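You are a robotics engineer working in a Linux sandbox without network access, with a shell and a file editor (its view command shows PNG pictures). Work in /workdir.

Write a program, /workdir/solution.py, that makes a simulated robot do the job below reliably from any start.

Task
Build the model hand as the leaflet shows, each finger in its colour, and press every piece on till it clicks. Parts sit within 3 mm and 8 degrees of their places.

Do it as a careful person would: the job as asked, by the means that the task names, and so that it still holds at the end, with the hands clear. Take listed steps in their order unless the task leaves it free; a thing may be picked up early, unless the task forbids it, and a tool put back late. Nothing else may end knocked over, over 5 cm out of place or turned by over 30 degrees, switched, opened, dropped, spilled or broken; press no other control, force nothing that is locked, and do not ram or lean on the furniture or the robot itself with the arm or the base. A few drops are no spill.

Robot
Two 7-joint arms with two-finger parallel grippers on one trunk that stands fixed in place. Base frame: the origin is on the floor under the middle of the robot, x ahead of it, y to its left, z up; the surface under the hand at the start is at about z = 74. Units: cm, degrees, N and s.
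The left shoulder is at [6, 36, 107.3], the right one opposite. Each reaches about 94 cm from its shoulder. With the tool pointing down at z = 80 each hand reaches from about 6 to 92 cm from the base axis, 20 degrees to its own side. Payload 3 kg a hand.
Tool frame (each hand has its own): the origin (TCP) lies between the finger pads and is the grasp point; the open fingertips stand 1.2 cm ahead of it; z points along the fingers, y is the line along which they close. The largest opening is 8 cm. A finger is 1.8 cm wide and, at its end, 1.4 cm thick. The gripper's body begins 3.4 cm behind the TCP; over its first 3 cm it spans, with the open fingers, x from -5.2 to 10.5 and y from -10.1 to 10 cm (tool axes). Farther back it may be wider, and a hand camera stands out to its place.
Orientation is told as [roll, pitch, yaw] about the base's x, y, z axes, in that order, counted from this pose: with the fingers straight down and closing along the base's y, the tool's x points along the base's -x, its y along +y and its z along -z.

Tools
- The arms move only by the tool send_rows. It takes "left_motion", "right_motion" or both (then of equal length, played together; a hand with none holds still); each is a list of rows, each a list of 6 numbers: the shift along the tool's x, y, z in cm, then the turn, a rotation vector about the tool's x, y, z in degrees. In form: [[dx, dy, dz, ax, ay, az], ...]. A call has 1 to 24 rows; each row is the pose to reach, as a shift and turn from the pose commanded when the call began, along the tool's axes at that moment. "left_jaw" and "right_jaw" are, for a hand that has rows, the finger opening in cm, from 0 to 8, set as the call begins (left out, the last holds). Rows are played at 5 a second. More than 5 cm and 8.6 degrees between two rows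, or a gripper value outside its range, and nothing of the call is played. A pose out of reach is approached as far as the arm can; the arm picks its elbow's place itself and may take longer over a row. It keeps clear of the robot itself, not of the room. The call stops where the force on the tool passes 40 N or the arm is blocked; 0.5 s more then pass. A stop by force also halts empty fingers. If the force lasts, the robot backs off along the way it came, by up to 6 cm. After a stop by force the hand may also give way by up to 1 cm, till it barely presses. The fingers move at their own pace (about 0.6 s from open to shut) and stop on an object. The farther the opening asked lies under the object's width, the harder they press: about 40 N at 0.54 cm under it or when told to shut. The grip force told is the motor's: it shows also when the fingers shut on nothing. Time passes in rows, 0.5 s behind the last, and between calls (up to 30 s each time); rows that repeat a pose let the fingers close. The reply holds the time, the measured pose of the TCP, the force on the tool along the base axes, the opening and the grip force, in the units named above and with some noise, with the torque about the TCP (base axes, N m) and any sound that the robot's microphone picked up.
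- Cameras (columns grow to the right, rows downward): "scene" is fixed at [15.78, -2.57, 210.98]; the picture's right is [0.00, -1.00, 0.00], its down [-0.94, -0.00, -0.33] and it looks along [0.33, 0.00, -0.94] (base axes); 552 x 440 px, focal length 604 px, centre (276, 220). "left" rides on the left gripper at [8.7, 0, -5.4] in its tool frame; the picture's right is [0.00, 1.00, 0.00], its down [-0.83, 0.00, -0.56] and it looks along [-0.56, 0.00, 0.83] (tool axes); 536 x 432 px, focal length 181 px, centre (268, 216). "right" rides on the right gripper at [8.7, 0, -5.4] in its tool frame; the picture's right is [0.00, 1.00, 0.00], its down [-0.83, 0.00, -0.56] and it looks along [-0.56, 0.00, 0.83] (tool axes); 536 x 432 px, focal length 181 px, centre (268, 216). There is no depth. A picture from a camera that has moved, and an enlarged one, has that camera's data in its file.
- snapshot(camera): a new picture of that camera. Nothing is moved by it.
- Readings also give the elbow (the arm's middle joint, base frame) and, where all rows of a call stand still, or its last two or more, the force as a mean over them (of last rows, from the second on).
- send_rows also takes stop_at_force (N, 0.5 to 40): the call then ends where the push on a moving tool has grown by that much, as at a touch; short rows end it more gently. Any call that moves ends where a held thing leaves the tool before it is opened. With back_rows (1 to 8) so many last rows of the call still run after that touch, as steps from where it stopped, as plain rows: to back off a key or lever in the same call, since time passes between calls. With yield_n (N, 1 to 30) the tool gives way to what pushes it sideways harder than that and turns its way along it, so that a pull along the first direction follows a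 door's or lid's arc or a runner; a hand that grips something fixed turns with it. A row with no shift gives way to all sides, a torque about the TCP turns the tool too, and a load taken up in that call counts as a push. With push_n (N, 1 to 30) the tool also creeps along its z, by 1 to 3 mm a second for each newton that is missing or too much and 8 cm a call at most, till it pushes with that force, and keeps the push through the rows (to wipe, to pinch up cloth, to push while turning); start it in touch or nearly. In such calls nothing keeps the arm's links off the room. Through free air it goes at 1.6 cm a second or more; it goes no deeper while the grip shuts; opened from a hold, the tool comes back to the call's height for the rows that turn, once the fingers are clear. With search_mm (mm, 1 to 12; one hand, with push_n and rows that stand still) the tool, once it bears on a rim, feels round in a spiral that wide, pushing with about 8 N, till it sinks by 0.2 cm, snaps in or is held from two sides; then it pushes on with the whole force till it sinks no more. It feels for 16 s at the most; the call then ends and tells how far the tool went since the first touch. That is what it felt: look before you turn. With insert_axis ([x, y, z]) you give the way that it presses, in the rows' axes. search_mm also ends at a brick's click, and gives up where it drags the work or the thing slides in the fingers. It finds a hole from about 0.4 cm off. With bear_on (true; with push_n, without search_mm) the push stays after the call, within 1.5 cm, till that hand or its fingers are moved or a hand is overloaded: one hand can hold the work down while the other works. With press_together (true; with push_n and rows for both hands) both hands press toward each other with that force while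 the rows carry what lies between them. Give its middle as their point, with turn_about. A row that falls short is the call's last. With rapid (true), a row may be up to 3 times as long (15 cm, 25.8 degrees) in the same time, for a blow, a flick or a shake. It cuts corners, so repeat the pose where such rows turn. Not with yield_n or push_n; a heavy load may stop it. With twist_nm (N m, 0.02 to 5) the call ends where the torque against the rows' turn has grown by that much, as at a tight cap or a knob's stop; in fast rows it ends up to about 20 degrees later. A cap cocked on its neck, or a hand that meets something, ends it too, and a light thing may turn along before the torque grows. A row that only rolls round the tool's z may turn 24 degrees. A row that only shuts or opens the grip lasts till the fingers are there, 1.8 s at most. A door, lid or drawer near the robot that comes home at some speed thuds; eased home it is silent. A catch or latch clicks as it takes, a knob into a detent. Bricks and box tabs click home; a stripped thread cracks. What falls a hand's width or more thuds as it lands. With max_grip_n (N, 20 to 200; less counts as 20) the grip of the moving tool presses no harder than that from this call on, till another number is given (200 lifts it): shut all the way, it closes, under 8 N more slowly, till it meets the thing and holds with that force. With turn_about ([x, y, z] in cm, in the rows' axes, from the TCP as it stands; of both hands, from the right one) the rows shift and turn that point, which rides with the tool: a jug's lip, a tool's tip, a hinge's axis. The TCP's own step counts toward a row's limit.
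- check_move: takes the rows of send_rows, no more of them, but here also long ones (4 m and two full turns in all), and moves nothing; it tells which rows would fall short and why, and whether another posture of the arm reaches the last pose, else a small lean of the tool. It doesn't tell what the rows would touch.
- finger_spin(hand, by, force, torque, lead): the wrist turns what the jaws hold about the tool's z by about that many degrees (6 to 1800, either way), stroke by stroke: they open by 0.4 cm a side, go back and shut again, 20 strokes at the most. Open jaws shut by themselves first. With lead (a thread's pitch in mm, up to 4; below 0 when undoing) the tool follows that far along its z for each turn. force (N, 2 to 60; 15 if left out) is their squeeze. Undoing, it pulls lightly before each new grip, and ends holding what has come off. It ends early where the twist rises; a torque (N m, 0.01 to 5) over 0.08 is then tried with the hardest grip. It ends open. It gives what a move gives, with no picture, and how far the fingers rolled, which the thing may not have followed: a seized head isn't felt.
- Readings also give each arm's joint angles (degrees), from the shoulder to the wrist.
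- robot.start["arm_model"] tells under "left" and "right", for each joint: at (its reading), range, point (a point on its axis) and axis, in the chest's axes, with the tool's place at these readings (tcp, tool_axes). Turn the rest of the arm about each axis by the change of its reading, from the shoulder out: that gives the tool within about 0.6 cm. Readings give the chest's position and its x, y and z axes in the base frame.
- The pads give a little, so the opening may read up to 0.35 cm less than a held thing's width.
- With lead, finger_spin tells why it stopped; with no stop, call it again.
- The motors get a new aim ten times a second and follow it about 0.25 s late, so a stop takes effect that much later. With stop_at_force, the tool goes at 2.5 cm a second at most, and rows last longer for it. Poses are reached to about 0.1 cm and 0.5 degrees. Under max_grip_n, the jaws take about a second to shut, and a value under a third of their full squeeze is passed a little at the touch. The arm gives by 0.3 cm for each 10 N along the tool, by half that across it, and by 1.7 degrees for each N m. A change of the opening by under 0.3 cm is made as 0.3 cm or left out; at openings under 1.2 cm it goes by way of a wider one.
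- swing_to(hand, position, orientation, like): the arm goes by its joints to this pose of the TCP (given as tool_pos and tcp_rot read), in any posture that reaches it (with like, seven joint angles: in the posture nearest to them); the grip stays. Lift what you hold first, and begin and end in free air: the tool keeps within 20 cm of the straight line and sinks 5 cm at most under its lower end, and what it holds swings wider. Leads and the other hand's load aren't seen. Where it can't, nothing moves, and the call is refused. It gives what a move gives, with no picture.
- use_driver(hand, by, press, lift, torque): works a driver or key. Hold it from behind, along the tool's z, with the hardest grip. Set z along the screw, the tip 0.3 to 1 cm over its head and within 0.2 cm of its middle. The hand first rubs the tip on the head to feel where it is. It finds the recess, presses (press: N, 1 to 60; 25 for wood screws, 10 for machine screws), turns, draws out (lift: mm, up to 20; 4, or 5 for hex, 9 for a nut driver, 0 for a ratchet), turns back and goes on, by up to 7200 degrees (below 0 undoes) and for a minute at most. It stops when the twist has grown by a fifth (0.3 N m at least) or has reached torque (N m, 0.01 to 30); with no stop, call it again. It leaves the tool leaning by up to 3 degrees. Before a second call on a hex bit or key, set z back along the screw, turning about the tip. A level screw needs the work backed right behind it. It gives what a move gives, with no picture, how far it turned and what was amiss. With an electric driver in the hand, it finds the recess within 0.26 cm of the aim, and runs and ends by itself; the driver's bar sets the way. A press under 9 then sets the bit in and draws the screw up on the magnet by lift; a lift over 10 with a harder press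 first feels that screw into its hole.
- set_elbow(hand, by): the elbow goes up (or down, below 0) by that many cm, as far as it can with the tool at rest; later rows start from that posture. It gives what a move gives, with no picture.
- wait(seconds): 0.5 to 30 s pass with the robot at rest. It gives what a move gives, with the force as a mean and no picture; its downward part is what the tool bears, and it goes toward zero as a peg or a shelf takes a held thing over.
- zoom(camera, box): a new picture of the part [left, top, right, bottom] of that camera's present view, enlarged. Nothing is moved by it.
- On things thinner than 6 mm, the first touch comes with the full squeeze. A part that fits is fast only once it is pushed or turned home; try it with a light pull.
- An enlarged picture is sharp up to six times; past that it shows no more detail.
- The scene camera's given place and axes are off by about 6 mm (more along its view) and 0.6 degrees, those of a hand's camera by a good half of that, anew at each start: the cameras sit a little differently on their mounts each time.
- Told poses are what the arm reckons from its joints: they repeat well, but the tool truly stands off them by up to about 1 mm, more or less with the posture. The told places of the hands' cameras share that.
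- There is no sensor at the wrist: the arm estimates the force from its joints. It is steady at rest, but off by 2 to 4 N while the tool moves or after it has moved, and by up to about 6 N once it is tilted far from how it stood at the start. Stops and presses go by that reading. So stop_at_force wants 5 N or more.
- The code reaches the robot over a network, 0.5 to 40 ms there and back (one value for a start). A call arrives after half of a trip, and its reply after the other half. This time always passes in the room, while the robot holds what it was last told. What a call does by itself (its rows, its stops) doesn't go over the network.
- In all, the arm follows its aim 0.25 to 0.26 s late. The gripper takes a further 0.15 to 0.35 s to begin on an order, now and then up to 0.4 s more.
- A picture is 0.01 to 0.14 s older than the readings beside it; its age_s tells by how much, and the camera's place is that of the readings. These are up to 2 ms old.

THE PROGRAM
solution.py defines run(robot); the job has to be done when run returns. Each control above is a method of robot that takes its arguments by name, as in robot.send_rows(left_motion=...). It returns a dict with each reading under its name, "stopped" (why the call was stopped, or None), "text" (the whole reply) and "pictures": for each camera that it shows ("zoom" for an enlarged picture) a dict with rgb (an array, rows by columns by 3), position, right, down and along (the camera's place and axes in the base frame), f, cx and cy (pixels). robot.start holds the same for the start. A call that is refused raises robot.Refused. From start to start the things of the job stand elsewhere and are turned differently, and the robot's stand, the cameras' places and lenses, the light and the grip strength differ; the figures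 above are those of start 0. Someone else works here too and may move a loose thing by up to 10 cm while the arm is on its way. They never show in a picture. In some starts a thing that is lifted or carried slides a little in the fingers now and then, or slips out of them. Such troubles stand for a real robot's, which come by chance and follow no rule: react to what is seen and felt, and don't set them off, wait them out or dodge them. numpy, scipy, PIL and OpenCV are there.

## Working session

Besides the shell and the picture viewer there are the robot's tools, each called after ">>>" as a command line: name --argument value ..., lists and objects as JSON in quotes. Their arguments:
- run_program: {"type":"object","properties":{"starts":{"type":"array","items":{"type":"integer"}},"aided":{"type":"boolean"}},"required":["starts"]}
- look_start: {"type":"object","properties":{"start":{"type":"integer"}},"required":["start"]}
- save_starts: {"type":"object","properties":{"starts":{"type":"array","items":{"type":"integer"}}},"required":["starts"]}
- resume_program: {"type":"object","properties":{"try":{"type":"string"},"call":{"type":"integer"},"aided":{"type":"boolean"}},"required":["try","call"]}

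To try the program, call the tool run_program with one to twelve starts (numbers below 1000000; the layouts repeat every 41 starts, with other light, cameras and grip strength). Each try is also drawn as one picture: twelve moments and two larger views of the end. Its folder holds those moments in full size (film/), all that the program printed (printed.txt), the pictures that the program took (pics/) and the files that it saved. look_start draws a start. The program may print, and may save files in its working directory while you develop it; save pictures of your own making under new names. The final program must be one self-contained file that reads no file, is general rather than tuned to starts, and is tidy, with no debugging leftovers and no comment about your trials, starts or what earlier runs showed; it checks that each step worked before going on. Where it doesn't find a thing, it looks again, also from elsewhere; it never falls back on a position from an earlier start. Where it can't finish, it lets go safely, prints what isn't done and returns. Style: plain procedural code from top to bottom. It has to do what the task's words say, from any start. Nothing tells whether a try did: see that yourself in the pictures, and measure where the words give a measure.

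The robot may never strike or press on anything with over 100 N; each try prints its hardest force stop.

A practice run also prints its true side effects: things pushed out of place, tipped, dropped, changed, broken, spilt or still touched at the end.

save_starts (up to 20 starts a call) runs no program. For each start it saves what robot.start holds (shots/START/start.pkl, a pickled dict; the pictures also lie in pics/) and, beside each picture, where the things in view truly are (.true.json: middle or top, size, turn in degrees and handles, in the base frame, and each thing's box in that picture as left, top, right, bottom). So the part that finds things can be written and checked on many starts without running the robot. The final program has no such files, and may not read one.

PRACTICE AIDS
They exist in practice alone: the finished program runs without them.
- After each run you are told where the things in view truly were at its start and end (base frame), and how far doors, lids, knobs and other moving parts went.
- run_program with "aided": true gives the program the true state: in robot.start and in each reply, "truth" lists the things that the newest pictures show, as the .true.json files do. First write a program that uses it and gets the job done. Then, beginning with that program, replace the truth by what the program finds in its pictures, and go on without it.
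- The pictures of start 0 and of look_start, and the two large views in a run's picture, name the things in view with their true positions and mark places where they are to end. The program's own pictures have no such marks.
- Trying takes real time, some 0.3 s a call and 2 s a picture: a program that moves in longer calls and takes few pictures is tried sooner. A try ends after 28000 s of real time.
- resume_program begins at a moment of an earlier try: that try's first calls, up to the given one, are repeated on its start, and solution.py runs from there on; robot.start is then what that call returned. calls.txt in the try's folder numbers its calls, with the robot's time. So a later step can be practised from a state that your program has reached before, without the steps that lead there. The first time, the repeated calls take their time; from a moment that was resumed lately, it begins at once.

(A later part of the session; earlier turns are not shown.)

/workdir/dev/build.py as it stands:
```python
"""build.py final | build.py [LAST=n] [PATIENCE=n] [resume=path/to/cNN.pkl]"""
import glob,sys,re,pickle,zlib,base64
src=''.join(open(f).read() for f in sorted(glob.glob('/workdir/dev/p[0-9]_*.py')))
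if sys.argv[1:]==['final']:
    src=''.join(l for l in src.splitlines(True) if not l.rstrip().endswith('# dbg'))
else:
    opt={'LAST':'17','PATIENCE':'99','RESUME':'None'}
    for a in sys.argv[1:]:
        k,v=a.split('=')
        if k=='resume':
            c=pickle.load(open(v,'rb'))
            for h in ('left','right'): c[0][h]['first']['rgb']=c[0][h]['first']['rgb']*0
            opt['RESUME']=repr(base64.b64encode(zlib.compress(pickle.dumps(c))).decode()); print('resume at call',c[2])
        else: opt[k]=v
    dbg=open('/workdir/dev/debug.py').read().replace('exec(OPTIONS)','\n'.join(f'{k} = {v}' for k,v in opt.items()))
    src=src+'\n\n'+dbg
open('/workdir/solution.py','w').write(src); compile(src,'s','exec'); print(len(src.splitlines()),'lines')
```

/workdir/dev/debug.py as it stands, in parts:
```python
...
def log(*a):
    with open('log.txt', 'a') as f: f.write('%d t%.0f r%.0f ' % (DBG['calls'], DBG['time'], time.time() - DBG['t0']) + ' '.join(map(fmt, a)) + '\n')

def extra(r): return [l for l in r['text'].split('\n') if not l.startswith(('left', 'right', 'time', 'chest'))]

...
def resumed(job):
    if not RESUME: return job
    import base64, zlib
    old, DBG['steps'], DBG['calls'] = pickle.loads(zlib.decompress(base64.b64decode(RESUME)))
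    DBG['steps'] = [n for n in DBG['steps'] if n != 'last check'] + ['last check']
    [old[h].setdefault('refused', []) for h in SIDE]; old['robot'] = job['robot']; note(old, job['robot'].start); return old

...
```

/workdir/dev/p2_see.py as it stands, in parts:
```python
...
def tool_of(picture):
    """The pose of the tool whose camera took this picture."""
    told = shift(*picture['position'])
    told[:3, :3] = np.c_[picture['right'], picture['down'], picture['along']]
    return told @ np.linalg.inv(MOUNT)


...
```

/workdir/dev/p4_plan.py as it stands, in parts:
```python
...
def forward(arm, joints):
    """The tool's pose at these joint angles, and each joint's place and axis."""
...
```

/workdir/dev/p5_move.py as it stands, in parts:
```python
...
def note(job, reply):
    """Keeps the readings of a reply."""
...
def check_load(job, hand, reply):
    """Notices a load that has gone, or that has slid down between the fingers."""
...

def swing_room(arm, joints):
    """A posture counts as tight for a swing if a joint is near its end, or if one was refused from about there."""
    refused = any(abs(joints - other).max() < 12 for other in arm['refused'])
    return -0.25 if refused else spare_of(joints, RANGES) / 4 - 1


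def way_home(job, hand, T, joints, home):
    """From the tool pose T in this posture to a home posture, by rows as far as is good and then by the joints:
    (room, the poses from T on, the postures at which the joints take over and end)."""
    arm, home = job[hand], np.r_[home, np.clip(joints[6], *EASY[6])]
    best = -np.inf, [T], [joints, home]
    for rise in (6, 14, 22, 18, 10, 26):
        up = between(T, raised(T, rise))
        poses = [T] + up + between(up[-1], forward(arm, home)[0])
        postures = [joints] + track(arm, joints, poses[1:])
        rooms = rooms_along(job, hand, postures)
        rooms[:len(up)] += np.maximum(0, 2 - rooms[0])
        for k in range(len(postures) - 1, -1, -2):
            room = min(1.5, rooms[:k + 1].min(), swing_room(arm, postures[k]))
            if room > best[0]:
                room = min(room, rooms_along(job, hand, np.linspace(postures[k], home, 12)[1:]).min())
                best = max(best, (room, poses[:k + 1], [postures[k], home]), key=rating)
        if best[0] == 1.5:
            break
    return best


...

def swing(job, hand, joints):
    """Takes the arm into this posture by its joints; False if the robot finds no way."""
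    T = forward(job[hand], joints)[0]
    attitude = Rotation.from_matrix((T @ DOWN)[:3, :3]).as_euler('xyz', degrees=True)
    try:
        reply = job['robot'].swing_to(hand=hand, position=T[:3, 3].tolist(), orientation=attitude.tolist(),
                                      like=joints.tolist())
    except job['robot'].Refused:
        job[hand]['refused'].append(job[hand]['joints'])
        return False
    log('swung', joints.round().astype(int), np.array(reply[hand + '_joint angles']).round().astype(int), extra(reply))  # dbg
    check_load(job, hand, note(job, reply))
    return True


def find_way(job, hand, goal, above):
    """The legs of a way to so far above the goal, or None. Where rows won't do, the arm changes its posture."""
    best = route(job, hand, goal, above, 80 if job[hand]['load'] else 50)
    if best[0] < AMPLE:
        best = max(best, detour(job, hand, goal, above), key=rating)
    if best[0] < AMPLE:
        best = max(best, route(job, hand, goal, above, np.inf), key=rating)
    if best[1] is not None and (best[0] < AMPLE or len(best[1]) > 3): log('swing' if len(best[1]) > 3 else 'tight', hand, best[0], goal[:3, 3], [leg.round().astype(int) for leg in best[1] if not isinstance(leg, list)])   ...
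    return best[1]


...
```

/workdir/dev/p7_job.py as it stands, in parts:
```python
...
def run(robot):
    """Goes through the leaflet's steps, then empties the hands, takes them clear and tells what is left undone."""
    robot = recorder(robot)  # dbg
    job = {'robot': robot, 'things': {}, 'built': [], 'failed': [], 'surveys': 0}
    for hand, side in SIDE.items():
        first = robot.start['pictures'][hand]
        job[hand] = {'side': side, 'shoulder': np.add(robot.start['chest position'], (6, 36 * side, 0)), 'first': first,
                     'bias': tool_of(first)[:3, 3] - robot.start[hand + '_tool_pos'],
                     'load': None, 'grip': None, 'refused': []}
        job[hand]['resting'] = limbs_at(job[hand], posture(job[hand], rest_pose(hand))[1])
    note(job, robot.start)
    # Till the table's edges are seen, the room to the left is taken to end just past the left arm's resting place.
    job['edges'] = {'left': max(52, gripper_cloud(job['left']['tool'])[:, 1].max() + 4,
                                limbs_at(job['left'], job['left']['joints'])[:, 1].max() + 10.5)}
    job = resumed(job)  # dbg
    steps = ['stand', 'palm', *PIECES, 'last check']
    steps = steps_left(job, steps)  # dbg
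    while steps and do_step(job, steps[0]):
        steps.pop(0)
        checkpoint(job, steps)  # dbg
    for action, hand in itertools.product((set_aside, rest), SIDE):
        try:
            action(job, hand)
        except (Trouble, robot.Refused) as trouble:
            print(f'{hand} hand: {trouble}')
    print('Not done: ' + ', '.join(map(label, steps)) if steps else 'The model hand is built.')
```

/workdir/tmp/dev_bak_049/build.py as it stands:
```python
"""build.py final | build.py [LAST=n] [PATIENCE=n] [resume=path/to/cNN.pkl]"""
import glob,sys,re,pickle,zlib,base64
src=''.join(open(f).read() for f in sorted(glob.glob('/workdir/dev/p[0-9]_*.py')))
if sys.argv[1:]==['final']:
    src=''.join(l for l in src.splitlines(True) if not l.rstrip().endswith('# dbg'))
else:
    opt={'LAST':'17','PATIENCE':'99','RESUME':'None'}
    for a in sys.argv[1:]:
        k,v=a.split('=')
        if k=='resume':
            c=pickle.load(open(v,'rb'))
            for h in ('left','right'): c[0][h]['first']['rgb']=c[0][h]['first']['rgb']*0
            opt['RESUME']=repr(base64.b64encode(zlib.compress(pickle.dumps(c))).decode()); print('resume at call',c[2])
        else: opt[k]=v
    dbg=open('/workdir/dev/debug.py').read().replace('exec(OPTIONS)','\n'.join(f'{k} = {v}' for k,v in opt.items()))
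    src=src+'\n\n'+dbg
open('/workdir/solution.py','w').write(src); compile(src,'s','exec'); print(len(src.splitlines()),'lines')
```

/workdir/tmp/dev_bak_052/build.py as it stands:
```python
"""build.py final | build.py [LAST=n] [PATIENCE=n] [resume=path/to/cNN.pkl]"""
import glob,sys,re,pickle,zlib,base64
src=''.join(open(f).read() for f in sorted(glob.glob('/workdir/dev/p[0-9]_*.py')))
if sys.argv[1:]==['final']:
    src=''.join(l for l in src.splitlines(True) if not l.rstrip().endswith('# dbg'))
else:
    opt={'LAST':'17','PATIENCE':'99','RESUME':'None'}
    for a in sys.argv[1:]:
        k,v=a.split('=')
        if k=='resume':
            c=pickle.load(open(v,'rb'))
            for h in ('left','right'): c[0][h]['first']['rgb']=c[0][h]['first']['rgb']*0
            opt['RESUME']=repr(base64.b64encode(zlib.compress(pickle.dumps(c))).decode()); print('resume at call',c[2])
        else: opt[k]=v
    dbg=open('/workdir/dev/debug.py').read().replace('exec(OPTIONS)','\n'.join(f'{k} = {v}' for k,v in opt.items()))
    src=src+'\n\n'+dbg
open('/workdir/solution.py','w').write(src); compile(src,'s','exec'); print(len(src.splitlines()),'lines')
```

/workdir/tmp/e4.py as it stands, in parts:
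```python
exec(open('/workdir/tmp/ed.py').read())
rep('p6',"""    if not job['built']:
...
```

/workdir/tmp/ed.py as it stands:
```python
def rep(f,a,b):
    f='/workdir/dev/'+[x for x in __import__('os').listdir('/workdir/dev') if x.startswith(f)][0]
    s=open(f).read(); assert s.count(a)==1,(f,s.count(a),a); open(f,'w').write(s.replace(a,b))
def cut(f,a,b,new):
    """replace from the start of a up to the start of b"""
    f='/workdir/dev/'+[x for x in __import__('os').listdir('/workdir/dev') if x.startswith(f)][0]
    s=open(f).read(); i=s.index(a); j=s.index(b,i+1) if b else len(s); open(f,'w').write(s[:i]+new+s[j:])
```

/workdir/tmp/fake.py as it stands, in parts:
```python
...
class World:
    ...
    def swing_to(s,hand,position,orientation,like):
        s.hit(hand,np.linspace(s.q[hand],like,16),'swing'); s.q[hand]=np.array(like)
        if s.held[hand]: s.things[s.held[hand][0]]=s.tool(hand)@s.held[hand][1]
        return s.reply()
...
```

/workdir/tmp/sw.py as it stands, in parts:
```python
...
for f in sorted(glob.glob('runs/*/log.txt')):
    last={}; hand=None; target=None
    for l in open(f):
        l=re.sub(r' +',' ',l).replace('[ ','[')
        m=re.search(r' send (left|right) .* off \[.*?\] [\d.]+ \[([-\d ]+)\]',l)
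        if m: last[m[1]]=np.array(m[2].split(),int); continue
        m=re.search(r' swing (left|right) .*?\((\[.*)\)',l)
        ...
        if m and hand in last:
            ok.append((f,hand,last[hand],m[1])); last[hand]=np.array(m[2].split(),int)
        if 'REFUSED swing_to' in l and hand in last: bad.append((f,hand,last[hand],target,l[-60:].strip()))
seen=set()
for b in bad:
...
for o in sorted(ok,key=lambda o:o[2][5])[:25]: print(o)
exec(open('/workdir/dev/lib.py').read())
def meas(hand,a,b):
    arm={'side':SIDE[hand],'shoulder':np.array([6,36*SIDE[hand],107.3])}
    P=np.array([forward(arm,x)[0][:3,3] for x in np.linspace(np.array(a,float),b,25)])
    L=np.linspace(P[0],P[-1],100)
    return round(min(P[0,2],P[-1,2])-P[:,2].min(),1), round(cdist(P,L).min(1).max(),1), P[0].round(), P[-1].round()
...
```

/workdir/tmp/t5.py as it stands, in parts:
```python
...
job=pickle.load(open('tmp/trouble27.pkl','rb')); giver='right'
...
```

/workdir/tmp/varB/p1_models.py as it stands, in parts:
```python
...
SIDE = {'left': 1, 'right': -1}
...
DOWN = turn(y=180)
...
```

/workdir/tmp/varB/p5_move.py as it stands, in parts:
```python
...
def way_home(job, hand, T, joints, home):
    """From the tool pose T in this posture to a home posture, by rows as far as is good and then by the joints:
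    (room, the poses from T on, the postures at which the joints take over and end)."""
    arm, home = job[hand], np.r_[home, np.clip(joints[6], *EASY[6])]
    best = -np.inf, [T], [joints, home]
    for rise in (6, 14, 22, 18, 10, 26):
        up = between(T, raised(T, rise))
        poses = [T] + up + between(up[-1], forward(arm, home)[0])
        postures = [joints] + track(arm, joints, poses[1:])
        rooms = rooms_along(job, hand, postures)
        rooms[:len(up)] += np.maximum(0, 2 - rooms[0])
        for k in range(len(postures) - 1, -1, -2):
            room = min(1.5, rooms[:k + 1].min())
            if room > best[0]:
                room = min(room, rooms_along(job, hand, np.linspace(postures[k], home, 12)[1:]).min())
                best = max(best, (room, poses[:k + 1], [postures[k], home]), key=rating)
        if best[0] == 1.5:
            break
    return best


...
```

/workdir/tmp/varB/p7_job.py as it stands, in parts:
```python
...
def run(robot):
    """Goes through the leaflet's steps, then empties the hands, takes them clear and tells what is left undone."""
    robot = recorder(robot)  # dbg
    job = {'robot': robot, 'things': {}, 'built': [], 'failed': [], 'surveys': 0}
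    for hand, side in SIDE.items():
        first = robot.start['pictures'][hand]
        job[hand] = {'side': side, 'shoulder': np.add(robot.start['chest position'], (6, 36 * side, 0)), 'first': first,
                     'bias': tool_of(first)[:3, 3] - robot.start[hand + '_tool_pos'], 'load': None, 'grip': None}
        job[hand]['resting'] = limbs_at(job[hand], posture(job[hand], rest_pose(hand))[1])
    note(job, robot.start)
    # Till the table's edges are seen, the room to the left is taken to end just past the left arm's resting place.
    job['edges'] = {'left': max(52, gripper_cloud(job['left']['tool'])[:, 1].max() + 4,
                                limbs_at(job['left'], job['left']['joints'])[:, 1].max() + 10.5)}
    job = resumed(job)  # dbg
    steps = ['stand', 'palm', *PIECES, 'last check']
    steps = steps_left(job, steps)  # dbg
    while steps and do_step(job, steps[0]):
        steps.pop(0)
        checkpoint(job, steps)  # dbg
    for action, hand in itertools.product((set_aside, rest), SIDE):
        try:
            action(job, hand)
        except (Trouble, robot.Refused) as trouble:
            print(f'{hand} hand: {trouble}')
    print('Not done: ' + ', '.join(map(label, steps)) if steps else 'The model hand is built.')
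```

>>> resume_program --try "052_start664" --call 180 --aided true

```text
start 664: the program ran to its end; ended at 429 s after 125 calls; force stops 0; side effects: none; picture: runs/054_start664/film.png
truly, at the start (base frame, cm): wrist stand middle [62.7, -4.0, 77.8], turned 2.0 degrees; printed palm middle [73.1, -26.6, 79.3], turned -90.0 degrees; red knuckle joint middle [54.6, 20.6, 75.0], turned 81.0 degrees; red finger tip middle [55.3, 27.4, 74.9], turned 108.0 degrees; orange knuckle joint middle [66.8, 9.1, 75.8], turned -111.0 degrees; orange finger joint middle [50.0, -20.1, 75.8], turned -13.0 degrees; orange finger tip middle [37.3, 12.2, 74.8], turned 147.0 degrees; yellow knuckle joint middle [69.1, -38.5, 74.9], turned -61.0 degrees; yellow finger joint middle [77.1, 22.4, 74.9], turned -23.0 degrees; yellow finger tip middle [83.5, -28.6, 74.8], turned -14.0 degrees; green knuckle joint middle [66.7, -14.2, 74.9], turned 75.0 degrees; green finger joint middle [77.0, 11.9, 74.9], turned 109.0 degrees; green finger tip middle [71.0, 30.4, 74.8], turned 4.0 degrees; blue knuckle joint middle [85.3, -19.2, 74.9], turned 172.0 degrees; blue finger joint middle [54.8, 8.6, 74.8], turned -58.0 degrees; blue finger tip middle [66.2, 20.6, 75.6], turned 132.0 degrees
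truly, at the end (base frame, cm): wrist stand middle [48.0, -4.1, 77.8], turned 0.0 degrees; printed palm middle [46.3, -4.1, 85.0], turned 0.0 degrees; red knuckle joint middle [41.2, -4.1, 85.8], turned 93.0 degrees; red finger tip middle [41.3, -4.1, 88.3], turned 90.0 degrees; orange knuckle joint middle [44.6, -4.1, 90.8], turned -64.0 degrees; orange finger joint middle [50.0, -20.1, 75.8], turned -13.0 degrees; orange finger tip middle [37.3, 12.2, 74.8], turned 147.0 degrees; yellow knuckle joint middle [69.1, -38.5, 74.9], turned -61.0 degrees; yellow finger joint middle [77.1, 22.4, 74.9], turned -23.0 degrees; yellow finger tip middle [83.5, -28.6, 74.8], turned -14.0 degrees; green knuckle joint middle [66.7, -14.2, 74.9], turned 75.0 degrees; green finger joint middle [77.0, 11.9, 74.9], turned 109.0 degrees; green finger tip middle [71.0, 30.4, 74.8], turned 4.0 degrees; blue knuckle joint middle [85.3, -19.2, 74.9], turned 172.0 degrees; blue finger joint middle [54.8, 8.6, 74.8], turned -58.0 degrees; blue finger tip middle [66.2, 20.6, 75.6], turned 132.0 degrees
orange knuckle: no way there for the left hand
orange knuckle: no way there for the left hand
orange knuckle: no way there for the left hand
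orange knuckle: no way there for the left hand
The model hand is built.
```

```bash
cd /workdir; sed -E 's/ +/ /g; s/\[ /[/g' runs/054_start664/log.txt | grep -E ' send |swung|REFUSED|TROUBLE' | cut -c1-150 | head -75
```

```text
181 t263 r50 send left 4 {} [63.64 14.4 100.88] off [0.02 0.2 ] 1.81 [31 23 1 99 139 -32 23] ()
182 t265 r52 send left 3 {} [60.5 17.55 100.57] off [0.03 0. ] 1.81 [33 16 -2 111 136 -28 28] ()
183 t266 r54 send left 2 {} [60.51 17.55 100.56] off [0.01 0. ] 1.81 [33 16 -2 111 136 -28 28] ()
184 t266 r54 REFUSED swing_to it found no way there; nothing moved
185 t268 r56 send left 3 {} [57.35 20.76 100.2 ] off [0.09 0. ] 1.81 [36 9 -6 122 130 -24 34] ()
186 t270 r59 send left 3 {} [57.34 20.74 103.32] off [0.12 0.1 ] 1.81 [32 7 -2 118 138 -28 24] ()
187 t270 r59 REFUSED swing_to it found no way there; nothing moved
188 t271 r60 send left 3 {} [54.21 23.96 102.95] off [0.11 0.1 ] 1.81 [32 1 -4 128 134 -25 28] ()
188 t271 r60 TROUBLE (orange knuckle) no way there for the left hand
189 t273 r64 send left 3 {} [54.24 23.93 105.99] off [0.06 0. ] 1.81 [31 -1 -4 124 142 -29 17] ()
190 t273 r64 REFUSED swing_to it found no way there; nothing moved
191 t274 r65 send left 2 {} [57.27 24.08 103.92] off [0.1 0. ] 1.81 [29 5 -5 120 143 -26 15] ()
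192 t276 r67 send left 2 {} [57.25 24.08 103.93] off [0.02 0. ] 1.81 [29 5 -5 120 143 -26 15] ()
193 t276 r67 REFUSED swing_to it found no way there; nothing moved
194 t277 r69 send left 3 {} [54.08 27.25 103.7 ] off [0.07 0. ] 1.81 [29 -2 -6 129 140 -24 17] ()
195 t279 r71 send left 3 {} [54.12 27.16 106.69] off [0.1 0. ] 1.81 [29 -4 -8 125 147 -28 8] ()
196 t279 r71 REFUSED swing_to it found no way there; nothing moved
197 t281 r73 send left 4 {} [54.1 27.2 108.69] off [0.04 0.22] 1.81 [22 -13 -3 135 141 -12 12] ()
198 t282 r75 send left 4 {} [54.08 27.26 114.67] off [0.07 0.55] 1.81 [41 -17 -20 128 144 -22 5] ()
199 t282 r75 REFUSED swing_to it found no way there; nothing moved
200 t284 r77 send left 4 {} [54.08 27.27 116.71] off [0.04 0.25] 1.81 [36 -25 -18 136 143 -7 4] ()
200 t284 r77 TROUBLE (orange knuckle) no way there for the left hand
201 t286 r80 send left 2 {} [54.09 27.26 116.7 ] off [0.02 0.1 ] 1.81 [36 -25 -18 136 143 -7 4] ()
202 t286 r80 REFUSED swing_to it found no way there; nothing moved
203 t288 r82 send left 4 {} [54.09 27.25 118.68] off [0.02 0.31] 1.81 [40 -27 -19 135 133 -10 -1] ()
204 t290 r85 send left 3 {} [54.13 27.32 122. ] off [0.08 0. ] 1.81 [50 -29 -26 130 131 -17 -2] ()
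205 t290 r85 REFUSED swing_to it found no way there; nothing moved
206 t291 r87 send left 3 {} [51.43 24.3 121.05] off [0.06 0.34] 1.81 [39 -30 -12 135 132 -15 4] ()
207 t294 r90 send left 6 {} [51.92 24.83 124.09] off [0.08 0.43] 1.81 [62 -31 -30 125 133 -30 -12] ()
208 t294 r91 REFUSED swing_to it found no way there; nothing moved
209 t295 r92 send left 3 {} [55.83 23.43 123.46] off [0.09 0.34] 1.81 [68 -24 -37 119 134 -27 -14] ()
210 t296 r95 send left 2 {} [55.86 23.45 123.45] off [0.04 0. ] 1.81 [68 -24 -37 119 134 -27 -14] ()
211 t296 r95 REFUSED swing_to it found no way there; nothing moved
212 t298 r96 send left 2 {} [52.88 21.15 122.07] off [0.08 0. ] 1.81 [58 -24 -24 126 130 -26 -4] ()
212 t298 r96 TROUBLE (orange knuckle) no way there for the left hand
213 t300 r100 send left 2 {} [52.91 21.17 122.06] off [0.04 0. ] 1.81 [58 -24 -24 126 130 -26 -4] ()
214 t300 r100 REFUSED swing_to it found no way there; nothing moved
215 t301 r102 send left 2 {} [49.91 18.92 120.8 ] off [0.05 0. ] 1.81 [50 -26 -12 132 126 -24 6] ()
216 t303 r104 send left 2 {} [49.92 18.92 120.79] off [0.01 0. ] 1.81 [50 -25 -12 132 126 -24 6] ()
217 t303 r104 REFUSED swing_to it found no way there; nothing moved
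218 t304 r106 send left 3 {} [53.91 17.51 120.16] off [0.03 0. ] 1.81 [52 -18 -16 126 127 -22 5] ()
219 t306 r110 send left 3 {} [53.91 17.53 123.1 ] off [0.06 0. ] 1.81 [59 -19 -23 121 132 -27 -3] ()
220 t306 r110 REFUSED swing_to it found no way there; nothing moved
221 t308 r112 send left 5 {} [53.82 17.53 125.09] off [0.09 0.26] 1.81 [66 -29 -31 126 132 -15 -9] ()
222 t310 r115 send left 4 {} [53.9 17.56 131.75] off [0.09 0. ] 1.81 [81 -32 -39 114 131 -28 -14] ()
223 t310 r116 REFUSED swing_to it found no way there; nothing moved
224 t312 r118 send left 5 {} [53.91 17.41 133.81] off [0.16 0.43] 1.81 [18 -27 12 124 127 -8 11] ()
224 t312 r118 TROUBLE (orange knuckle) no way there for the left hand
225 t314 r121 send left 4 {} [53.92 17.53 139.82] off [0.12 0.08] 1.81 [49 -25 -11 112 123 -22 5] ()
226 t314 r121 REFUSED swing_to it found no way there; nothing moved
227 t316 r123 send left 5 {} [53.88 17.46 141.76] off [0.1 0.31] 1.81 [-24 -37 43 119 128 -1 27] ()
228 t318 r126 send left 6 {} [54.08 18.64 143.14] off [0.08 0.2 ] 1.81 [20 -22 13 110 118 -23 11] ()
229 t318 r126 REFUSED swing_to it found no way there; nothing moved
230 t320 r128 send left 6 {} [54.07 18.69 145.12] off [0.05 0.13] 1.81 [18 -29 9 116 120 -2 8] ()
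231 t322 r130 send left 2 {} [54.09 18.69 145.11] off [0.02 0. ] 1.81 [18 -29 9 116 120 -2 8] ()
232 t322 r130 REFUSED swing_to it found no way there; nothing moved
234 t327 r136 send left 24 {} [54.09 27.17 125.14] off [0.12 0.19] 1.81 [8 -32 1 138 17 37 -20] ()
235 t332 r140 send left 19 {} [53.99 34.05 109.52] off [0.06 0.37] 1.81 [18 -13 -15 129 -4 63 -105] ()
236 t333 r142 send left 2 {} [54.01 34. 107.03] off [0.03 0.36] 1.81 [18 -12 -15 131 -4 60 -105] ()
238 t338 r148 send left 24 {} [50.3 24.67 86.29] off [0.07 0.26] 1.81 [18 8 -7 144 51 34 -1] ()
239 t341 r150 send left 10 {} [48.81 20.94 78.09] off [0.12 0.43] 1.81 [17 22 -3 140 78 36 31] ()
240 t342 r151 send left 2 {} [48.71 21.04 78.19] off [0.07 0.39] 1.81 [17 22 -3 140 77 36 32] ()
241 t344 r153 send left 3 {stop_at_force:8} [48.84 21.08 75.64] off [0.1 0.35] 1.81 [16 27 -3 137 81 36 28] ()
242 t345 r154 send left 1 {left_jaw:3.11} [48.82 21.02 75.59] off [0.08 0.5 ] 3.11 [16 27 -2 138 82 36 27] ()
243 t346 r154 send left 3 {} [48.76 21.03 80.57] off [0.06 0.1 ] 3.11 [17 18 -4 142 75 37 35] ()
245 t352 r158 send left 24 {} [50.03 25.9 93.83] off [0.1 0.44] 3.11 [15 -6 -3 151 30 28 -72] ()
246 t356 r161 send left 20 {} [50.98 29.99 104.72] off [0.06 0.35] 3.11 [22 -21 -14 148 -11 39 -164] ()
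247 t357 r162 send left 1 {left_jaw:8.00} [50.97 29.99 104.71] off [0.01 0. ] 7.99 [22 -21 -14 148 -11 39 -164] ()
252 t359 r167 send left 6 {} [67.8 29.01 102.73] off [0.04 0.38] 7.99 [21 6 -16 132 -10 8 -164] ()
257 t363 r173 send left 15 {} [53.98 33.93 107.04] off [0.08 0.17] 7.99 [17 -12 -14 132 -3 60 -105] ()
259 t366 r175 send right 13 {} [50.91 -29.95 104.73] off [0.05 0.14] 7.99 [17 -21 -10 149 -9 38 -166] ()
264 t368 r179 send right 6 {} [67.82 -29.01 102.72] off [0.03 0.18] 7.99 [17 6 -12 132 -13 9 -163] ()
269 t380 r199 send right 15 {} [53.99 -33.97 106.98] off [0.04 0.3 ] 7.99 [12 -11 -10 131 -2 60 -106] ()
271 t386 r204 send left 24 {} [47.49 24.42 90.94] off [0.05 0.39] 7.99 [16 -3 -5 150 45 36 7] ()
272 t388 r207 send left 10 {} [44.93 20.6 84.66] off [0.04 0.21] 7.99 [17 7 -2 150 72 36 40] ()
```

```bash
cd /workdir; cat > tmp/sw2.py <<'E'
exec(open('/workdir/tmp/sw.py').read().split('seen=set()')[0].replace("last={};","last={}; gap={};").replace(r"\] [\d.]+ \[([-\d ]+)\]',l)",r"\] ([\d.]+) \[([-\d ]+)\]',l)").replace("np.array(m[2].split(),int); continue","np.array(m[3].split(),int); gap[m[1]]=float(m[2]); continue").replace("last[hand],m[1]))","last[hand],m[1],gap[hand]))").replace("l[-60:].strip()","gap[hand]"))
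exec(open('/workdir/dev/lib.py').read())
from scipy.spatial.transform import Slerp
def meas(hand,a,b):
    arm={'side':SIDE[hand],'shoulder':np.array([6,36*SIDE[hand],107.3])}
    Q=np.linspace(np.array(a,float),b,25); Ts=np.array([forward(arm,x)[0] for x in Q]); P=Ts[:,:3,3]
    R=Rotation.from_matrix(Ts[:,:3,:3]); S=Slerp([0,1],R[[0,-1]])(np.linspace(0,1,25))
    dev=np.degrees((R*S.inv()).magnitude()).max()
    tilt=np.degrees(np.arccos(-Ts[:,2,2])); zdev=np.degrees(np.arccos(np.clip((Ts[:,:3,2]*S.as_matrix()[:,:,2]).sum(1),-1,1))).max()
    L=np.linspace(P[0],P[-1],25)
    return np.array([dev,zdev,tilt[0],tilt.max(),np.linalg.norm(P-L,axis=1).max(),abs(Q[0]-Q[-1]).max()]).round()
seen=set()
for f,h,q,t,g in bad:
    if tuple(q//4) in seen: continue
    seen.add(tuple(q//4)); print('BAD',h,q,g,meas(h,q,np.array(t[1:t.index(']')].split(),float)))
M=[(meas(h,q,np.array(t.split(),float)),h,q,t,g,f) for f,h,q,t,g in ok]
for m in sorted(M,key=lambda m:-max(abs(m[2][4]),abs(int(m[3].split()[4]))))[:26]: print('OK',*m)
E
python tmp/sw2.py | cut -c1-200
```

```text
BAD left [  26   21  -28  138 -115   -2  -46] 1.67 [ 13.  13.  24.  29.   6. 115.]
BAD left [  25   21  -27  137 -117   -2  -45] 1.67 [ 13.  13.  24.  29.   6. 117.]
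BAD left [ -6  43  42 100 116 -30  31] 1.81 [ 25.  24.  28.  41.  12. 116.]
BAD left [ -6  40  42  98 124 -32  24] 1.81 [ 27.  26.  28.  43.  12. 124.]
BAD left [ -3  36  37  95 137 -33  13] 1.81 [ 31.  30.  27.  46.  14. 137.]
BAD left [ 10  31  17  91 163 -33  -8] 1.81 [ 36.  35.  27.  48.  16. 163.]
BAD left [  9  30  17  91 163 -33  -9] 1.81 [ 36.  35.  28.  49.  16. 163.]
BAD left [  8  29  18  92 163 -33  -8] 1.81 [ 36.  35.  28.  49.  16. 163.]
BAD left [  8  27  18  93 163 -33  -8] 1.81 [ 36.  35.  29.  49.  16. 163.]
BAD left [  7  24  19  94 164 -33  -9] 1.81 [ 36.  36.  31.  50.  16. 164.]
BAD left [  6  24  20  94 164 -33  -9] 1.81 [ 36.  36.  31.  51.  16. 164.]
BAD left [  6  22  20  95 164 -33  -9] 1.81 [ 36.  36.  32.  51.  16. 164.]
BAD left [  9  40  27 101 112 -21  60] 1.81 [ 20.  18.  32.  40.  10. 112.]
BAD left [ 31  31   2 114 114  -8  69] 1.81 [ 13.  12.  32.  35.   8. 114.]
BAD left [ 33  16  -2 111 136 -28  28] 1.81 [ 22.  22.  37.  48.  13. 136.]
BAD left [ 32   7  -2 118 138 -28  24] 1.81 [ 23.  23.  38.  49.  13. 138.]
BAD left [ 31  -1  -4 124 142 -29  17] 1.81 [ 25.  24.  37.  50.  13. 142.]
BAD left [ 29   5  -5 120 143 -26  15] 1.81 [ 23.  23.  37.  48.  12. 143.]
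BAD left [ 29  -4  -8 125 147 -28   8] 1.81 [ 26.  25.  37.  50.  13. 147.]
BAD left [ 41 -17 -20 128 144 -22   5] 1.81 [ 27.  26.  50.  58.  13. 144.]
BAD left [ 36 -25 -18 136 143  -7   4] 1.81 [ 23.  21.  62.  63.  10. 143.]
BAD left [ 50 -29 -26 130 131 -17  -2] 1.81 [ 28.  25.  63.  67.  13. 131.]
BAD left [ 62 -31 -30 125 133 -30 -12] 1.81 [ 35.  33.  58.  68.  17. 133.]
BAD left [ 68 -24 -37 119 134 -27 -14] 1.81 [ 35.  32.  58.  68.  16. 134.]
BAD left [ 58 -24 -24 126 130 -26  -4] 1.81 [ 30.  28.  57.  65.  15. 130.]
BAD left [ 50 -25 -12 132 126 -24   6] 1.81 [ 26.  24.  58.  63.  14. 126.]
BAD left [ 59 -19 -23 121 132 -27  -3] 1.81 [ 30.  28.  57.  65.  15. 132.]
BAD left [ 81 -32 -39 114 131 -28 -14] 1.81 [ 42.  37.  68.  76.  19. 131.]
BAD left [ 49 -25 -11 112 123 -22   5] 1.81 [ 29.  25.  79.  80.  15. 123.]
BAD left [ 20 -22  13 110 118 -23  11] 1.81 [ 21.  19.  83.  83.  15. 118.]
BAD left [ 18 -29   9 116 120  -2   8] 1.81 [ 19.  18.  92.  92.  12. 120.]
OK [ 32.  31.   0.  46.  16. 131.] right [  7  10  -2 135   0  35  52] 76 -22 -58 147 131 -29 11 8.01 runs/048_start549/log.txt
OK [ 32.  32.   0.  46.  16. 129.] right [ 10  10  -4 135   1  35  54] 78 -23 -59 147 130 -29 13 3.07 runs/042_start303/log.txt
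OK [ 32.  32.   0.  46.  16. 129.] right [  7  10  -2 135   1  35  54] 77 -23 -59 147 130 -29 13 7.96 runs/052_start672/log.txt
OK [ 13.  13.   0.  37.   8. 127.] right [  8  10  -3 135   1  35  58] 20 -13 6 157 128 -3 58 7.99 runs/050_start651/log.txt
OK [ 14.  14.   0.  25.   7. 125.] right [  5  10   0 135   0  35 -92] 43 11 -25 149 125 -8 -92 7.95 runs/050_start640/log.txt
OK [ 13.  12.  33.  36.   8. 125.] right [ 19 -13   8 158 125  -3  61] 5 10 0 135 0 35 61 7.99 runs/050_start651/log.txt
OK [ 20.  19.  26.  36.   9. 110.] left [-32  34  47 117 110 -27  35] 5 10 0 135 0 35 55 3.17 runs/048_start533/log.txt
OK [  9.   9.   0.  20.   5. 102.] left [  4  10   1 135   0  35 -94] 35 23 -28 141 102 5 -85 3.54 runs/050_start651/log.txt
OK [  9.   9.  20.  20.   5. 100.] left [ 34  22 -28 142 100   5 -84] 5 10 0 135 0 35 -93 2.0 runs/050_start651/log.txt
OK [ 8.  8. 21. 21.  5. 95.] left [ 53  14 -43 150  95   3 -75] 5 10 0 135 0 35 -87 3.54 runs/050_start651/log.txt
OK [ 9.  8.  0. 21.  5. 93.] left [  2  10   2 135  -1  35 -67] 58 15 -43 150 92 2 -68 5.16 runs/050_start651/log.txt
OK [ 7.  7. 35. 35.  7. 88.] right [ -9 -28  39 167  88  10 106] 5 10 0 135 0 35 84 8.0 runs/052_start692/log.txt
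OK [ 6.  6.  0. 24.  4. 85.] left [  7  10  -2 135   0  35 -64] 18 24 12 133 -85 15 -72 2.91 runs/052_start672/log.txt
OK [ 6.  6.  0. 24.  4. 84.] right [  7  10  -2 135   0  35 -58] 20 21 -6 137 -84 10 -67 3.02 runs/049_start614/log.txt
OK [ 8.  8.  0. 20.  4. 80.] left [  8  10  -3 135   1  35  74] -15 28 23 133 -79 6 63 3.05 runs/052_start660/log.txt
OK [ 7.  7. 20. 20.  4. 78.] left [-15  27  23 134 -78   6  63] 5 10 0 135 0 35 74 1.55 runs/052_start660/log.txt
OK [ 5.  5.  0. 24.  4. 73.] right [  8  10  -3 135   1  35  96] 40 13 -26 144 74 3 114 3.09 runs/048_start546/log.txt
OK [12. 12. 32. 32.  7. 72.] left [ 26  31 -20 118  72   4 115] 5 -10 0 130 0 60 89 3.04 runs/042_start289/log.txt
OK [23. 22.  0. 22. 15. 83.] right [ 84  57 -83 129  67  65 -28] 5 10 0 135 0 35 16 2.85 runs/050_start633/log.txt
OK [ 5.  5.  0. 24.  3. 64.] right [  5  10   0 135   0  35 100] 28 14 -10 141 64 3 115 3.07 runs/049_start614/log.txt
OK [20. 19.  1. 19. 13. 81.] right [ 83  51 -81 130  63  60  14] 5 10 0 135 0 35 54 3.2 runs/033_start82/log.txt
OK [ 8.  8.  0. 24.  5. 63.] right [   5   10    0  135    0   35 -137] 6 43 28 112 -63 11 -141 3.16 runs/042_start290/log.txt
OK [14. 13.  0. 15.  9. 67.] left [   5   10    0  135    0   35 -128] -50 46 67 124 -62 37 -106 7.99 runs/034_start95/log.txt
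OK [ 8.  7.  0. 24.  5. 62.] right [   6   10    0  135    0   35 -137] 7 42 27 113 -62 11 -141 3.24 runs/047_start495/log.txt
OK [ 5.  5.  0. 18.  3. 62.] left [  8  10  -3 135   1  35  74] -24 22 32 139 -61 8 51 3.07 runs/041_start127/log.txt
OK [18. 17.  0. 17. 12. 80.] right [ 83  48 -80 130  60  58  14] 5 10 0 135 0 35 54 8.0 runs/050_start577/log.txt
```

```bash
cd /workdir; cat >> tmp/sw2.py <<'E'
print('-----')
L=[m for m in M if m[4]<2.6]; print(len(L))
for m in sorted(L,key=lambda m:-m[0][1])[:14]: print('OK',*m)
print()
for m in sorted(L,key=lambda m:-m[0][2])[:6]: print('OK',*m)
E
python tmp/sw2.py | sed -n '/^-----/,$p' | cut -c1-200
```

```text
-----
318
OK [ 9.  9.  0.  9.  7. 71.] left [  76   32  -71  132   44   46 -155] 5 10 0 135 0 35 -125 1.97 runs/050_start639/log.txt
OK [  9.   9.  20.  20.   5. 100.] left [ 34  22 -28 142 100   5 -84] 5 10 0 135 0 35 -93 2.0 runs/050_start651/log.txt
OK [ 7.  7.  0.  7.  5. 69.] right [ 74  28 -68 133  39  43 -85] 5 10 0 135 0 35 -57 1.83 runs/047_start448/log.txt
OK [ 7.  7.  0.  6.  5. 68.] right [ -63   26   67  133  -37   42 -150] 5 10 0 135 0 35 -176 0.0 runs/049_start585/log.txt
OK [ 7.  7. 20. 20.  4. 78.] left [-15  27  23 134 -78   6  63] 5 10 0 135 0 35 74 1.55 runs/052_start660/log.txt
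OK [ 6.  5.  1.  6.  4. 65.] right [ 70  24 -64 133  33  42  62] 5 10 0 135 0 35 84 1.56 runs/037_start96/log.txt
OK [ 5.  5.  1.  5.  4. 65.] right [ 70  24 -64 133  33  41  28] 5 10 0 135 0 35 51 1.67 runs/042_start290/log.txt
OK [ 5.  5.  0.  5.  4. 64.] right [ -59   22   63  134  -32   40 -153] 5 10 0 135 0 35 -175 1.66 runs/042_start303/log.txt
OK [ 5.  5.  1.  5.  3. 63.] right [ -58   22   62  134  -30   40 -172] 5 10 0 135 0 35 -192 0.0 runs/052_start656/log.txt
OK [ 4.  4.  1.  3.  3. 60.] left [ 65  20 -59 134  27  38  75] 5 10 0 135 0 35 94 1.54 runs/037_start112/log.txt
OK [ 5.  4. 42. 42.  3. 43.] right [ 48  29   5  98 -28  88 -26] 5 -10 0 130 0 60 -23 1.54 runs/037_start159/log.txt
OK [ 4.  4. 20. 20.  3. 84.] right [ 89  23 -51 150 -10  12  91] 5 10 0 135 0 35 90 1.55 runs/042_start288/log.txt
OK [ 4.  4.  1.  4.  3. 60.] right [ 65  20 -58 134  28  39 -93] 5 10 0 135 0 35 -74 0.0 runs/042_start293/log.txt
OK [ 4.  4.  1.  5.  3. 61.] right [ 66  21 -60 134  29  40  60] 5 10 0 135 0 35 81 2.21 runs/048_start537/log.txt

OK [ 5.  4. 42. 42.  3. 43.] right [ 48  29   5  98 -28  88 -26] 5 -10 0 130 0 60 -23 1.54 runs/037_start159/log.txt
OK [ 4.  3. 36. 36.  8. 65.] right [ 52  55   3  70 -27  83 -35] 5 -10 0 130 0 60 -34 1.55 runs/041_start133/log.txt
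OK [ 2.  2. 36. 36.  1. 53.] left [ -8  31   1 117  53  46  48] 5 10 0 135 0 35 45 1.65 runs/048_start533/log.txt
OK [ 3.  2. 20. 20.  1. 48.] left [  -9   25    8  135   48   21 -118] 5 10 0 135 0 35 -118 2.0 runs/041_start127/log.txt
OK [ 4.  4. 20. 20.  3. 84.] right [ 89  23 -51 150 -10  12  91] 5 10 0 135 0 35 90 1.55 runs/042_start288/log.txt
OK [ 6.  4. 20. 20.  4. 56.] left [ -31   28   56  107  -34   78 -197] 5 10 0 135 0 35 -187 1.98 runs/050_start633/log.txt
```

```bash
cd /workdir; python - <<'E'
exec(open('/workdir/tmp/ed.py').read())
rep('p5','''min(1.5, rooms[:k + 1].min(), swing_room(arm, postures[k]))''','''min(1.5, rooms[:k + 1].min())''')
cut('p5','def swing_room(','def way_home(','')
rep('p7','''                     'bias': tool_of(first)[:3, 3] - robot.start[hand + '_tool_pos'],
                     'load': None, 'grip': None, 'refused': []}''','''                     'bias': tool_of(first)[:3, 3] - robot.start[hand + '_tool_pos'], 'load': None, 'grip': None}''')
cut('p5','def swing(','def find_way(','''def swing(job, hand, goal):
    """Takes the arm into this posture by its joints, in stages short enough that the tool hardly tips on the way.
    False if the robot finds no way."""
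    arm = job[hand]
    stages = int(abs(goal - arm['joints'])[:6].max() / 60) + 1
    for joints in np.linspace(arm['joints'], goal, stages + 1)[1:]:
        T = forward(arm, joints)[0]
        attitude = Rotation.from_matrix((T @ DOWN)[:3, :3]).as_euler('xyz', degrees=True)
        try:
            reply = job['robot'].swing_to(hand=hand, position=T[:3, 3].tolist(), orientation=attitude.tolist(),
                                          like=joints.tolist())
        except job['robot'].Refused:
            return False
        log('swung', joints.round().astype(int), np.array(reply[hand + '_joint angles']).round().astype(int), extra(reply))  # dbg
        check_load(job, hand, note(job, reply))
    return True


''')
s=open('/workdir/dev/debug.py').read()
s=s.replace("[old[h].setdefault('refused', []) for h in SIDE]; ","")
open('/workdir/dev/debug.py','w').write(s)
E
python dev/build.py LAST=5 resume=runs/052_start664/t180.pkl
```

```text
resume at call 180
2110 lines
```

>>> resume_program --try "052_start664" --call 180 --aided true

```text
start 664: the program ran to its end; ended at 477 s after 184 calls; force stops 0; side effects: none; picture: runs/055_start664/film.png
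truly, at the start (base frame, cm): wrist stand middle [62.7, -4.0, 77.8], turned 2.0 degrees; printed palm middle [73.1, -26.6, 79.3], turned -90.0 degrees; red knuckle joint middle [54.6, 20.6, 75.0], turned 81.0 degrees; red finger tip middle [55.3, 27.4, 74.9], turned 108.0 degrees; orange knuckle joint middle [66.8, 9.1, 75.8], turned -111.0 degrees; orange finger joint middle [50.0, -20.1, 75.8], turned -13.0 degrees; orange finger tip middle [37.3, 12.2, 74.8], turned 147.0 degrees; yellow knuckle joint middle [69.1, -38.5, 74.9], turned -61.0 degrees; yellow finger joint middle [77.1, 22.4, 74.9], turned -23.0 degrees; yellow finger tip middle [83.5, -28.6, 74.8], turned -14.0 degrees; green knuckle joint middle [66.7, -14.2, 74.9], turned 75.0 degrees; green finger joint middle [77.0, 11.9, 74.9], turned 109.0 degrees; green finger tip middle [71.0, 30.4, 74.8], turned 4.0 degrees; blue knuckle joint middle [85.3, -19.2, 74.9], turned 172.0 degrees; blue finger joint middle [54.8, 8.6, 74.8], turned -58.0 degrees; blue finger tip middle [66.2, 20.6, 75.6], turned 132.0 degrees
truly, at the end (base frame, cm): wrist stand middle [48.1, -4.1, 77.8], turned 0.0 degrees; printed palm middle [46.4, -4.1, 85.0], turned 0.0 degrees; red knuckle joint middle [41.3, -4.1, 85.8], turned 93.0 degrees; red finger tip middle [41.3, -4.1, 88.3], turned 90.0 degrees; orange knuckle joint middle [44.6, -4.1, 90.8], turned -67.0 degrees; orange finger joint middle [50.0, -20.1, 75.8], turned -13.0 degrees; orange finger tip middle [37.3, 12.2, 74.8], turned 147.0 degrees; yellow knuckle joint middle [69.1, -38.5, 74.9], turned -61.0 degrees; yellow finger joint middle [77.1, 22.4, 74.9], turned -23.0 degrees; yellow finger tip middle [83.5, -28.6, 74.8], turned -14.0 degrees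; green knuckle joint middle [66.7, -14.2, 74.9], turned 75.0 degrees; green finger joint middle [77.0, 11.9, 74.9], turned 109.0 degrees; green finger tip middle [71.0, 30.4, 74.8], turned 4.0 degrees; blue knuckle joint middle [85.3, -19.2, 74.9], turned 172.0 degrees; blue finger joint middle [54.8, 8.6, 74.8], turned -58.0 degrees; blue finger tip middle [66.2, 20.6, 75.6], turned 132.0 degrees
orange knuckle: no way there for the left hand
orange knuckle: no way there for the left hand
orange knuckle: no way there for the left hand
orange knuckle: no way there for the left hand
orange knuckle: no way there for the left hand
orange knuckle: no way there for the left hand
orange knuckle: no way there for the left hand
orange knuckle: no way there for the left hand
orange knuckle: no way there for the left hand
The model hand is built.
```

```bash
cd /workdir; sed -E 's/ +/ /g; s/\[ /[/g' runs/055_start664/log.txt | grep -E ' send |swung|REFUSED|TROUBLE' | cut -c1-130 | head -24; sed -E 's/ +/ /g; s/\[ /[/g' runs/055_start664/log.txt | grep -E ' send |swung|REFUSED|TROUBLE' | cut -c1-130 | sed -n '100,135p'; grep -c REFUSED runs/055_start664/log.txt
```

```text
181 t262 r4 send left 2 {} [63.64 14.38 98.88] off [0. 0.] 1.81 [9 27 17 93 164 -33 -9] ()
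182 t262 r4 REFUSED swing_to it found no way there; nothing moved
183 t264 r7 send left 4 {} [63.67 14.38 100.86] off [0.04 0.2 ] 1.81 [31 23 1 99 138 -32 24] ()
184 t265 r9 send left 2 {} [63.65 14.39 100.85] off [0.02 0.1 ] 1.81 [31 23 1 99 138 -32 24] ()
185 t265 r9 REFUSED swing_to it found no way there; nothing moved
186 t266 r11 send left 3 {} [60.49 17.62 100.58] off [0.09 0.1 ] 1.81 [33 16 -2 111 135 -28 29] ()
187 t268 r13 send left 2 {} [60.5 17.61 100.58] off [0.01 0. ] 1.81 [33 16 -2 111 135 -28 29] ()
188 t268 r13 REFUSED swing_to it found no way there; nothing moved
189 t269 r15 send left 3 {} [57.38 20.74 100.25] off [0.04 0. ] 1.81 [36 9 -6 122 129 -24 35] ()
190 t270 r17 send left 3 {} [57.37 20.81 103.29] off [0.08 0. ] 1.81 [32 7 -3 119 137 -28 25] ()
191 t270 r17 REFUSED swing_to it found no way there; nothing moved
192 t272 r19 send left 3 {} [54.27 23.9 103. ] off [0.07 0. ] 1.81 [32 1 -4 128 133 -25 29] ()
192 t272 r19 TROUBLE (orange knuckle) no way there for the left hand
193 t274 r22 send left 3 {} [54.33 23.91 105.95] off [0.08 0. ] 1.81 [31 -1 -5 124 141 -29 18] ()
194 t274 r23 REFUSED swing_to it found no way there; nothing moved
195 t275 r25 send left 2 {} [57.37 24.13 103.97] off [0.09 0.1 ] 1.81 [30 5 -6 120 142 -26 16] ()
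196 t276 r27 send left 3 {} [57.35 24.04 107.02] off [0.1 0.1] 1.81 [28 3 -4 116 148 -30 8] ()
197 t276 r28 REFUSED swing_to it found no way there; nothing moved
198 t278 r30 send left 4 {} [57.34 24.11 108.97] off [0.09 0.27] 1.81 [17 -7 7 130 131 -13 26] ()
199 t280 r34 send left 6 {} [57.38 24.7 112.84] off [0.12 0.16] 1.81 [56 -7 -36 118 155 -25 -15] ()
200 t280 r34 REFUSED swing_to it found no way there; nothing moved
201 t281 r36 send left 4 {} [57.35 24.67 114.83] off [0.04 0.32] 1.81 [34 -9 -2 133 99 -29 50] ()
202 t282 r38 send left 2 {} [57.35 24.66 114.83] off [0.01 0. ] 1.81 [34 -9 -2 133 99 -29 50] ()
203 t282 r39 REFUSED swing_to it found no way there; nothing moved
273 t354 r153 send left 2 {} [55.18 34.72 118.45] off [0.09 0.1 ] 1.81 [45 -21 -26 127 129 -27 -45] ()
274 t355 r155 send left 2 {} [55.16 34.73 118.46] off [0.02 0.1 ] 1.81 [45 -21 -27 127 129 -27 -45] ()
275 t355 r156 REFUSED swing_to it found no way there; nothing moved
276 t356 r158 send left 3 {} [59.2 34.65 117.47] off [0.08 0.1 ] 1.81 [51 -14 -36 121 134 -24 -50] ()
276 t356 r158 TROUBLE (orange knuckle) no way there for the left hand
277 t359 r162 send left 3 {} [59.25 34.7 120.41] off [0.09 0.14] 1.81 [54 -15 -39 115 140 -28 -58] ()
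278 t359 r163 REFUSED swing_to it found no way there; nothing moved
279 t360 r165 send left 4 {} [59.16 34.66 122.44] off [0.1 0.55] 1.81 [-13 -21 23 131 122 -4 -28] ()
280 t364 r170 send left 8 {} [58.84 34.16 122.26] off [0.05 0.26] 1.81 [61 -21 -40 120 123 -29 -60] ()
281 t364 r171 REFUSED swing_to it found no way there; nothing moved
282 t365 r173 send left 3 {} [63.05 34.02 121.44] off [0.09 0. ] 1.81 [73 -14 -56 112 131 -26 -68] ()
283 t366 r175 send left 2 {} [63.05 34.03 121.44] off [0.01 0. ] 1.81 [73 -13 -56 112 131 -26 -68] ()
284 t366 r175 REFUSED swing_to it found no way there; nothing moved
285 t368 r177 send left 2 {} [60.57 36.16 119.66] off [0.08 0.1 ] 1.81 [60 -18 -44 121 123 -24 -61] ()
286 t369 r180 send left 3 {} [60.59 36.15 122.65] off [0.02 0.1 ] 1.81 [67 -20 -49 115 126 -29 -67] ()
287 t369 r180 REFUSED swing_to it found no way there; nothing moved
288 t371 r183 send left 4 {} [60.66 36.12 124.63] off [0.08 0.2 ] 1.81 [24 -20 -14 126 124 -4 -58] ()
288 t371 r183 TROUBLE (orange knuckle) no way there for the left hand
289 t373 r187 send left 3 {} [60.65 36.17 127.69] off [0.08 0.14] 1.81 [43 -24 -28 124 111 -13 -50] ()
290 t373 r187 REFUSED swing_to it found no way there; nothing moved
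291 t374 r189 send left 2 {} [59.34 38.04 125.2 ] off [0.14 0.1 ] 1.81 [29 -24 -20 130 115 -6 -52] ()
292 t376 r192 send left 2 {} [59.35 38.04 125.22] off [0.02 0.1 ] 1.81 [29 -24 -20 130 115 -6 -52] ()
293 t376 r192 REFUSED swing_to it found no way there; nothing moved
294 t377 r194 send left 2 {} [58.08 40.1 122.83] off [0.08 0.14] 1.81 [22 -26 -18 134 119 -1 -57] ()
295 t379 r197 send left 2 {} [58.09 40.09 122.82] off [0.02 0. ] 1.81 [22 -26 -18 134 119 -1 -57] ()
296 t382 r201 swung [14 -8 -9 134 59 17 -57] [14 -8 -9 134 59 17 -57] ()
297 t384 r205 swung [5 10 0 135 0 35 -57] [6 10 -1 135 0 35 -57] ()
298 t386 r209 swung [5 10 0 135 0 35 32] [5 10 0 135 0 35 32] ()
299 t387 r210 swung [14 10 -9 135 3 35 30] [12 10 -7 135 2 35 31] ()
300 t392 r216 send left 18 {} [48.76 21.04 78.19] off [0.05 0.27] 1.81 [10 22 4 140 75 34 32] ()
301 t394 r218 send left 3 {stop_at_force:8} [48.74 21.06 75.68] off [0.09 0.39] 1.81 [9 27 4 138 80 33 28] (stopped in row 3 (left
302 t395 r220 send left 1 {left_jaw:3.11} [48.74 21.07 75.68] off [0.01 0. ] 3.11 [9 27 4 138 80 33 28] ()
303 t396 r224 send left 3 {} [48.71 21.04 80.7 ] off [0.05 0. ] 3.11 [10 18 4 142 73 35 36] ()
305 t402 r230 send left 24 {} [50.02 25.94 93.82] off [0.11 0.23] 3.11 [8 -6 4 151 32 28 -74] ()
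306 t406 r234 send left 20 {} [50.91 29.89 104.71] off [0.11 0.29] 3.11 [14 -21 -6 149 -7 38 -167] ()
307 t407 r236 send left 1 {left_jaw:8.00} [50.91 29.91 104.7 ] off [0.02 0.1 ] 7.99 [14 -21 -6 149 -7 38 -167] ()
38
```

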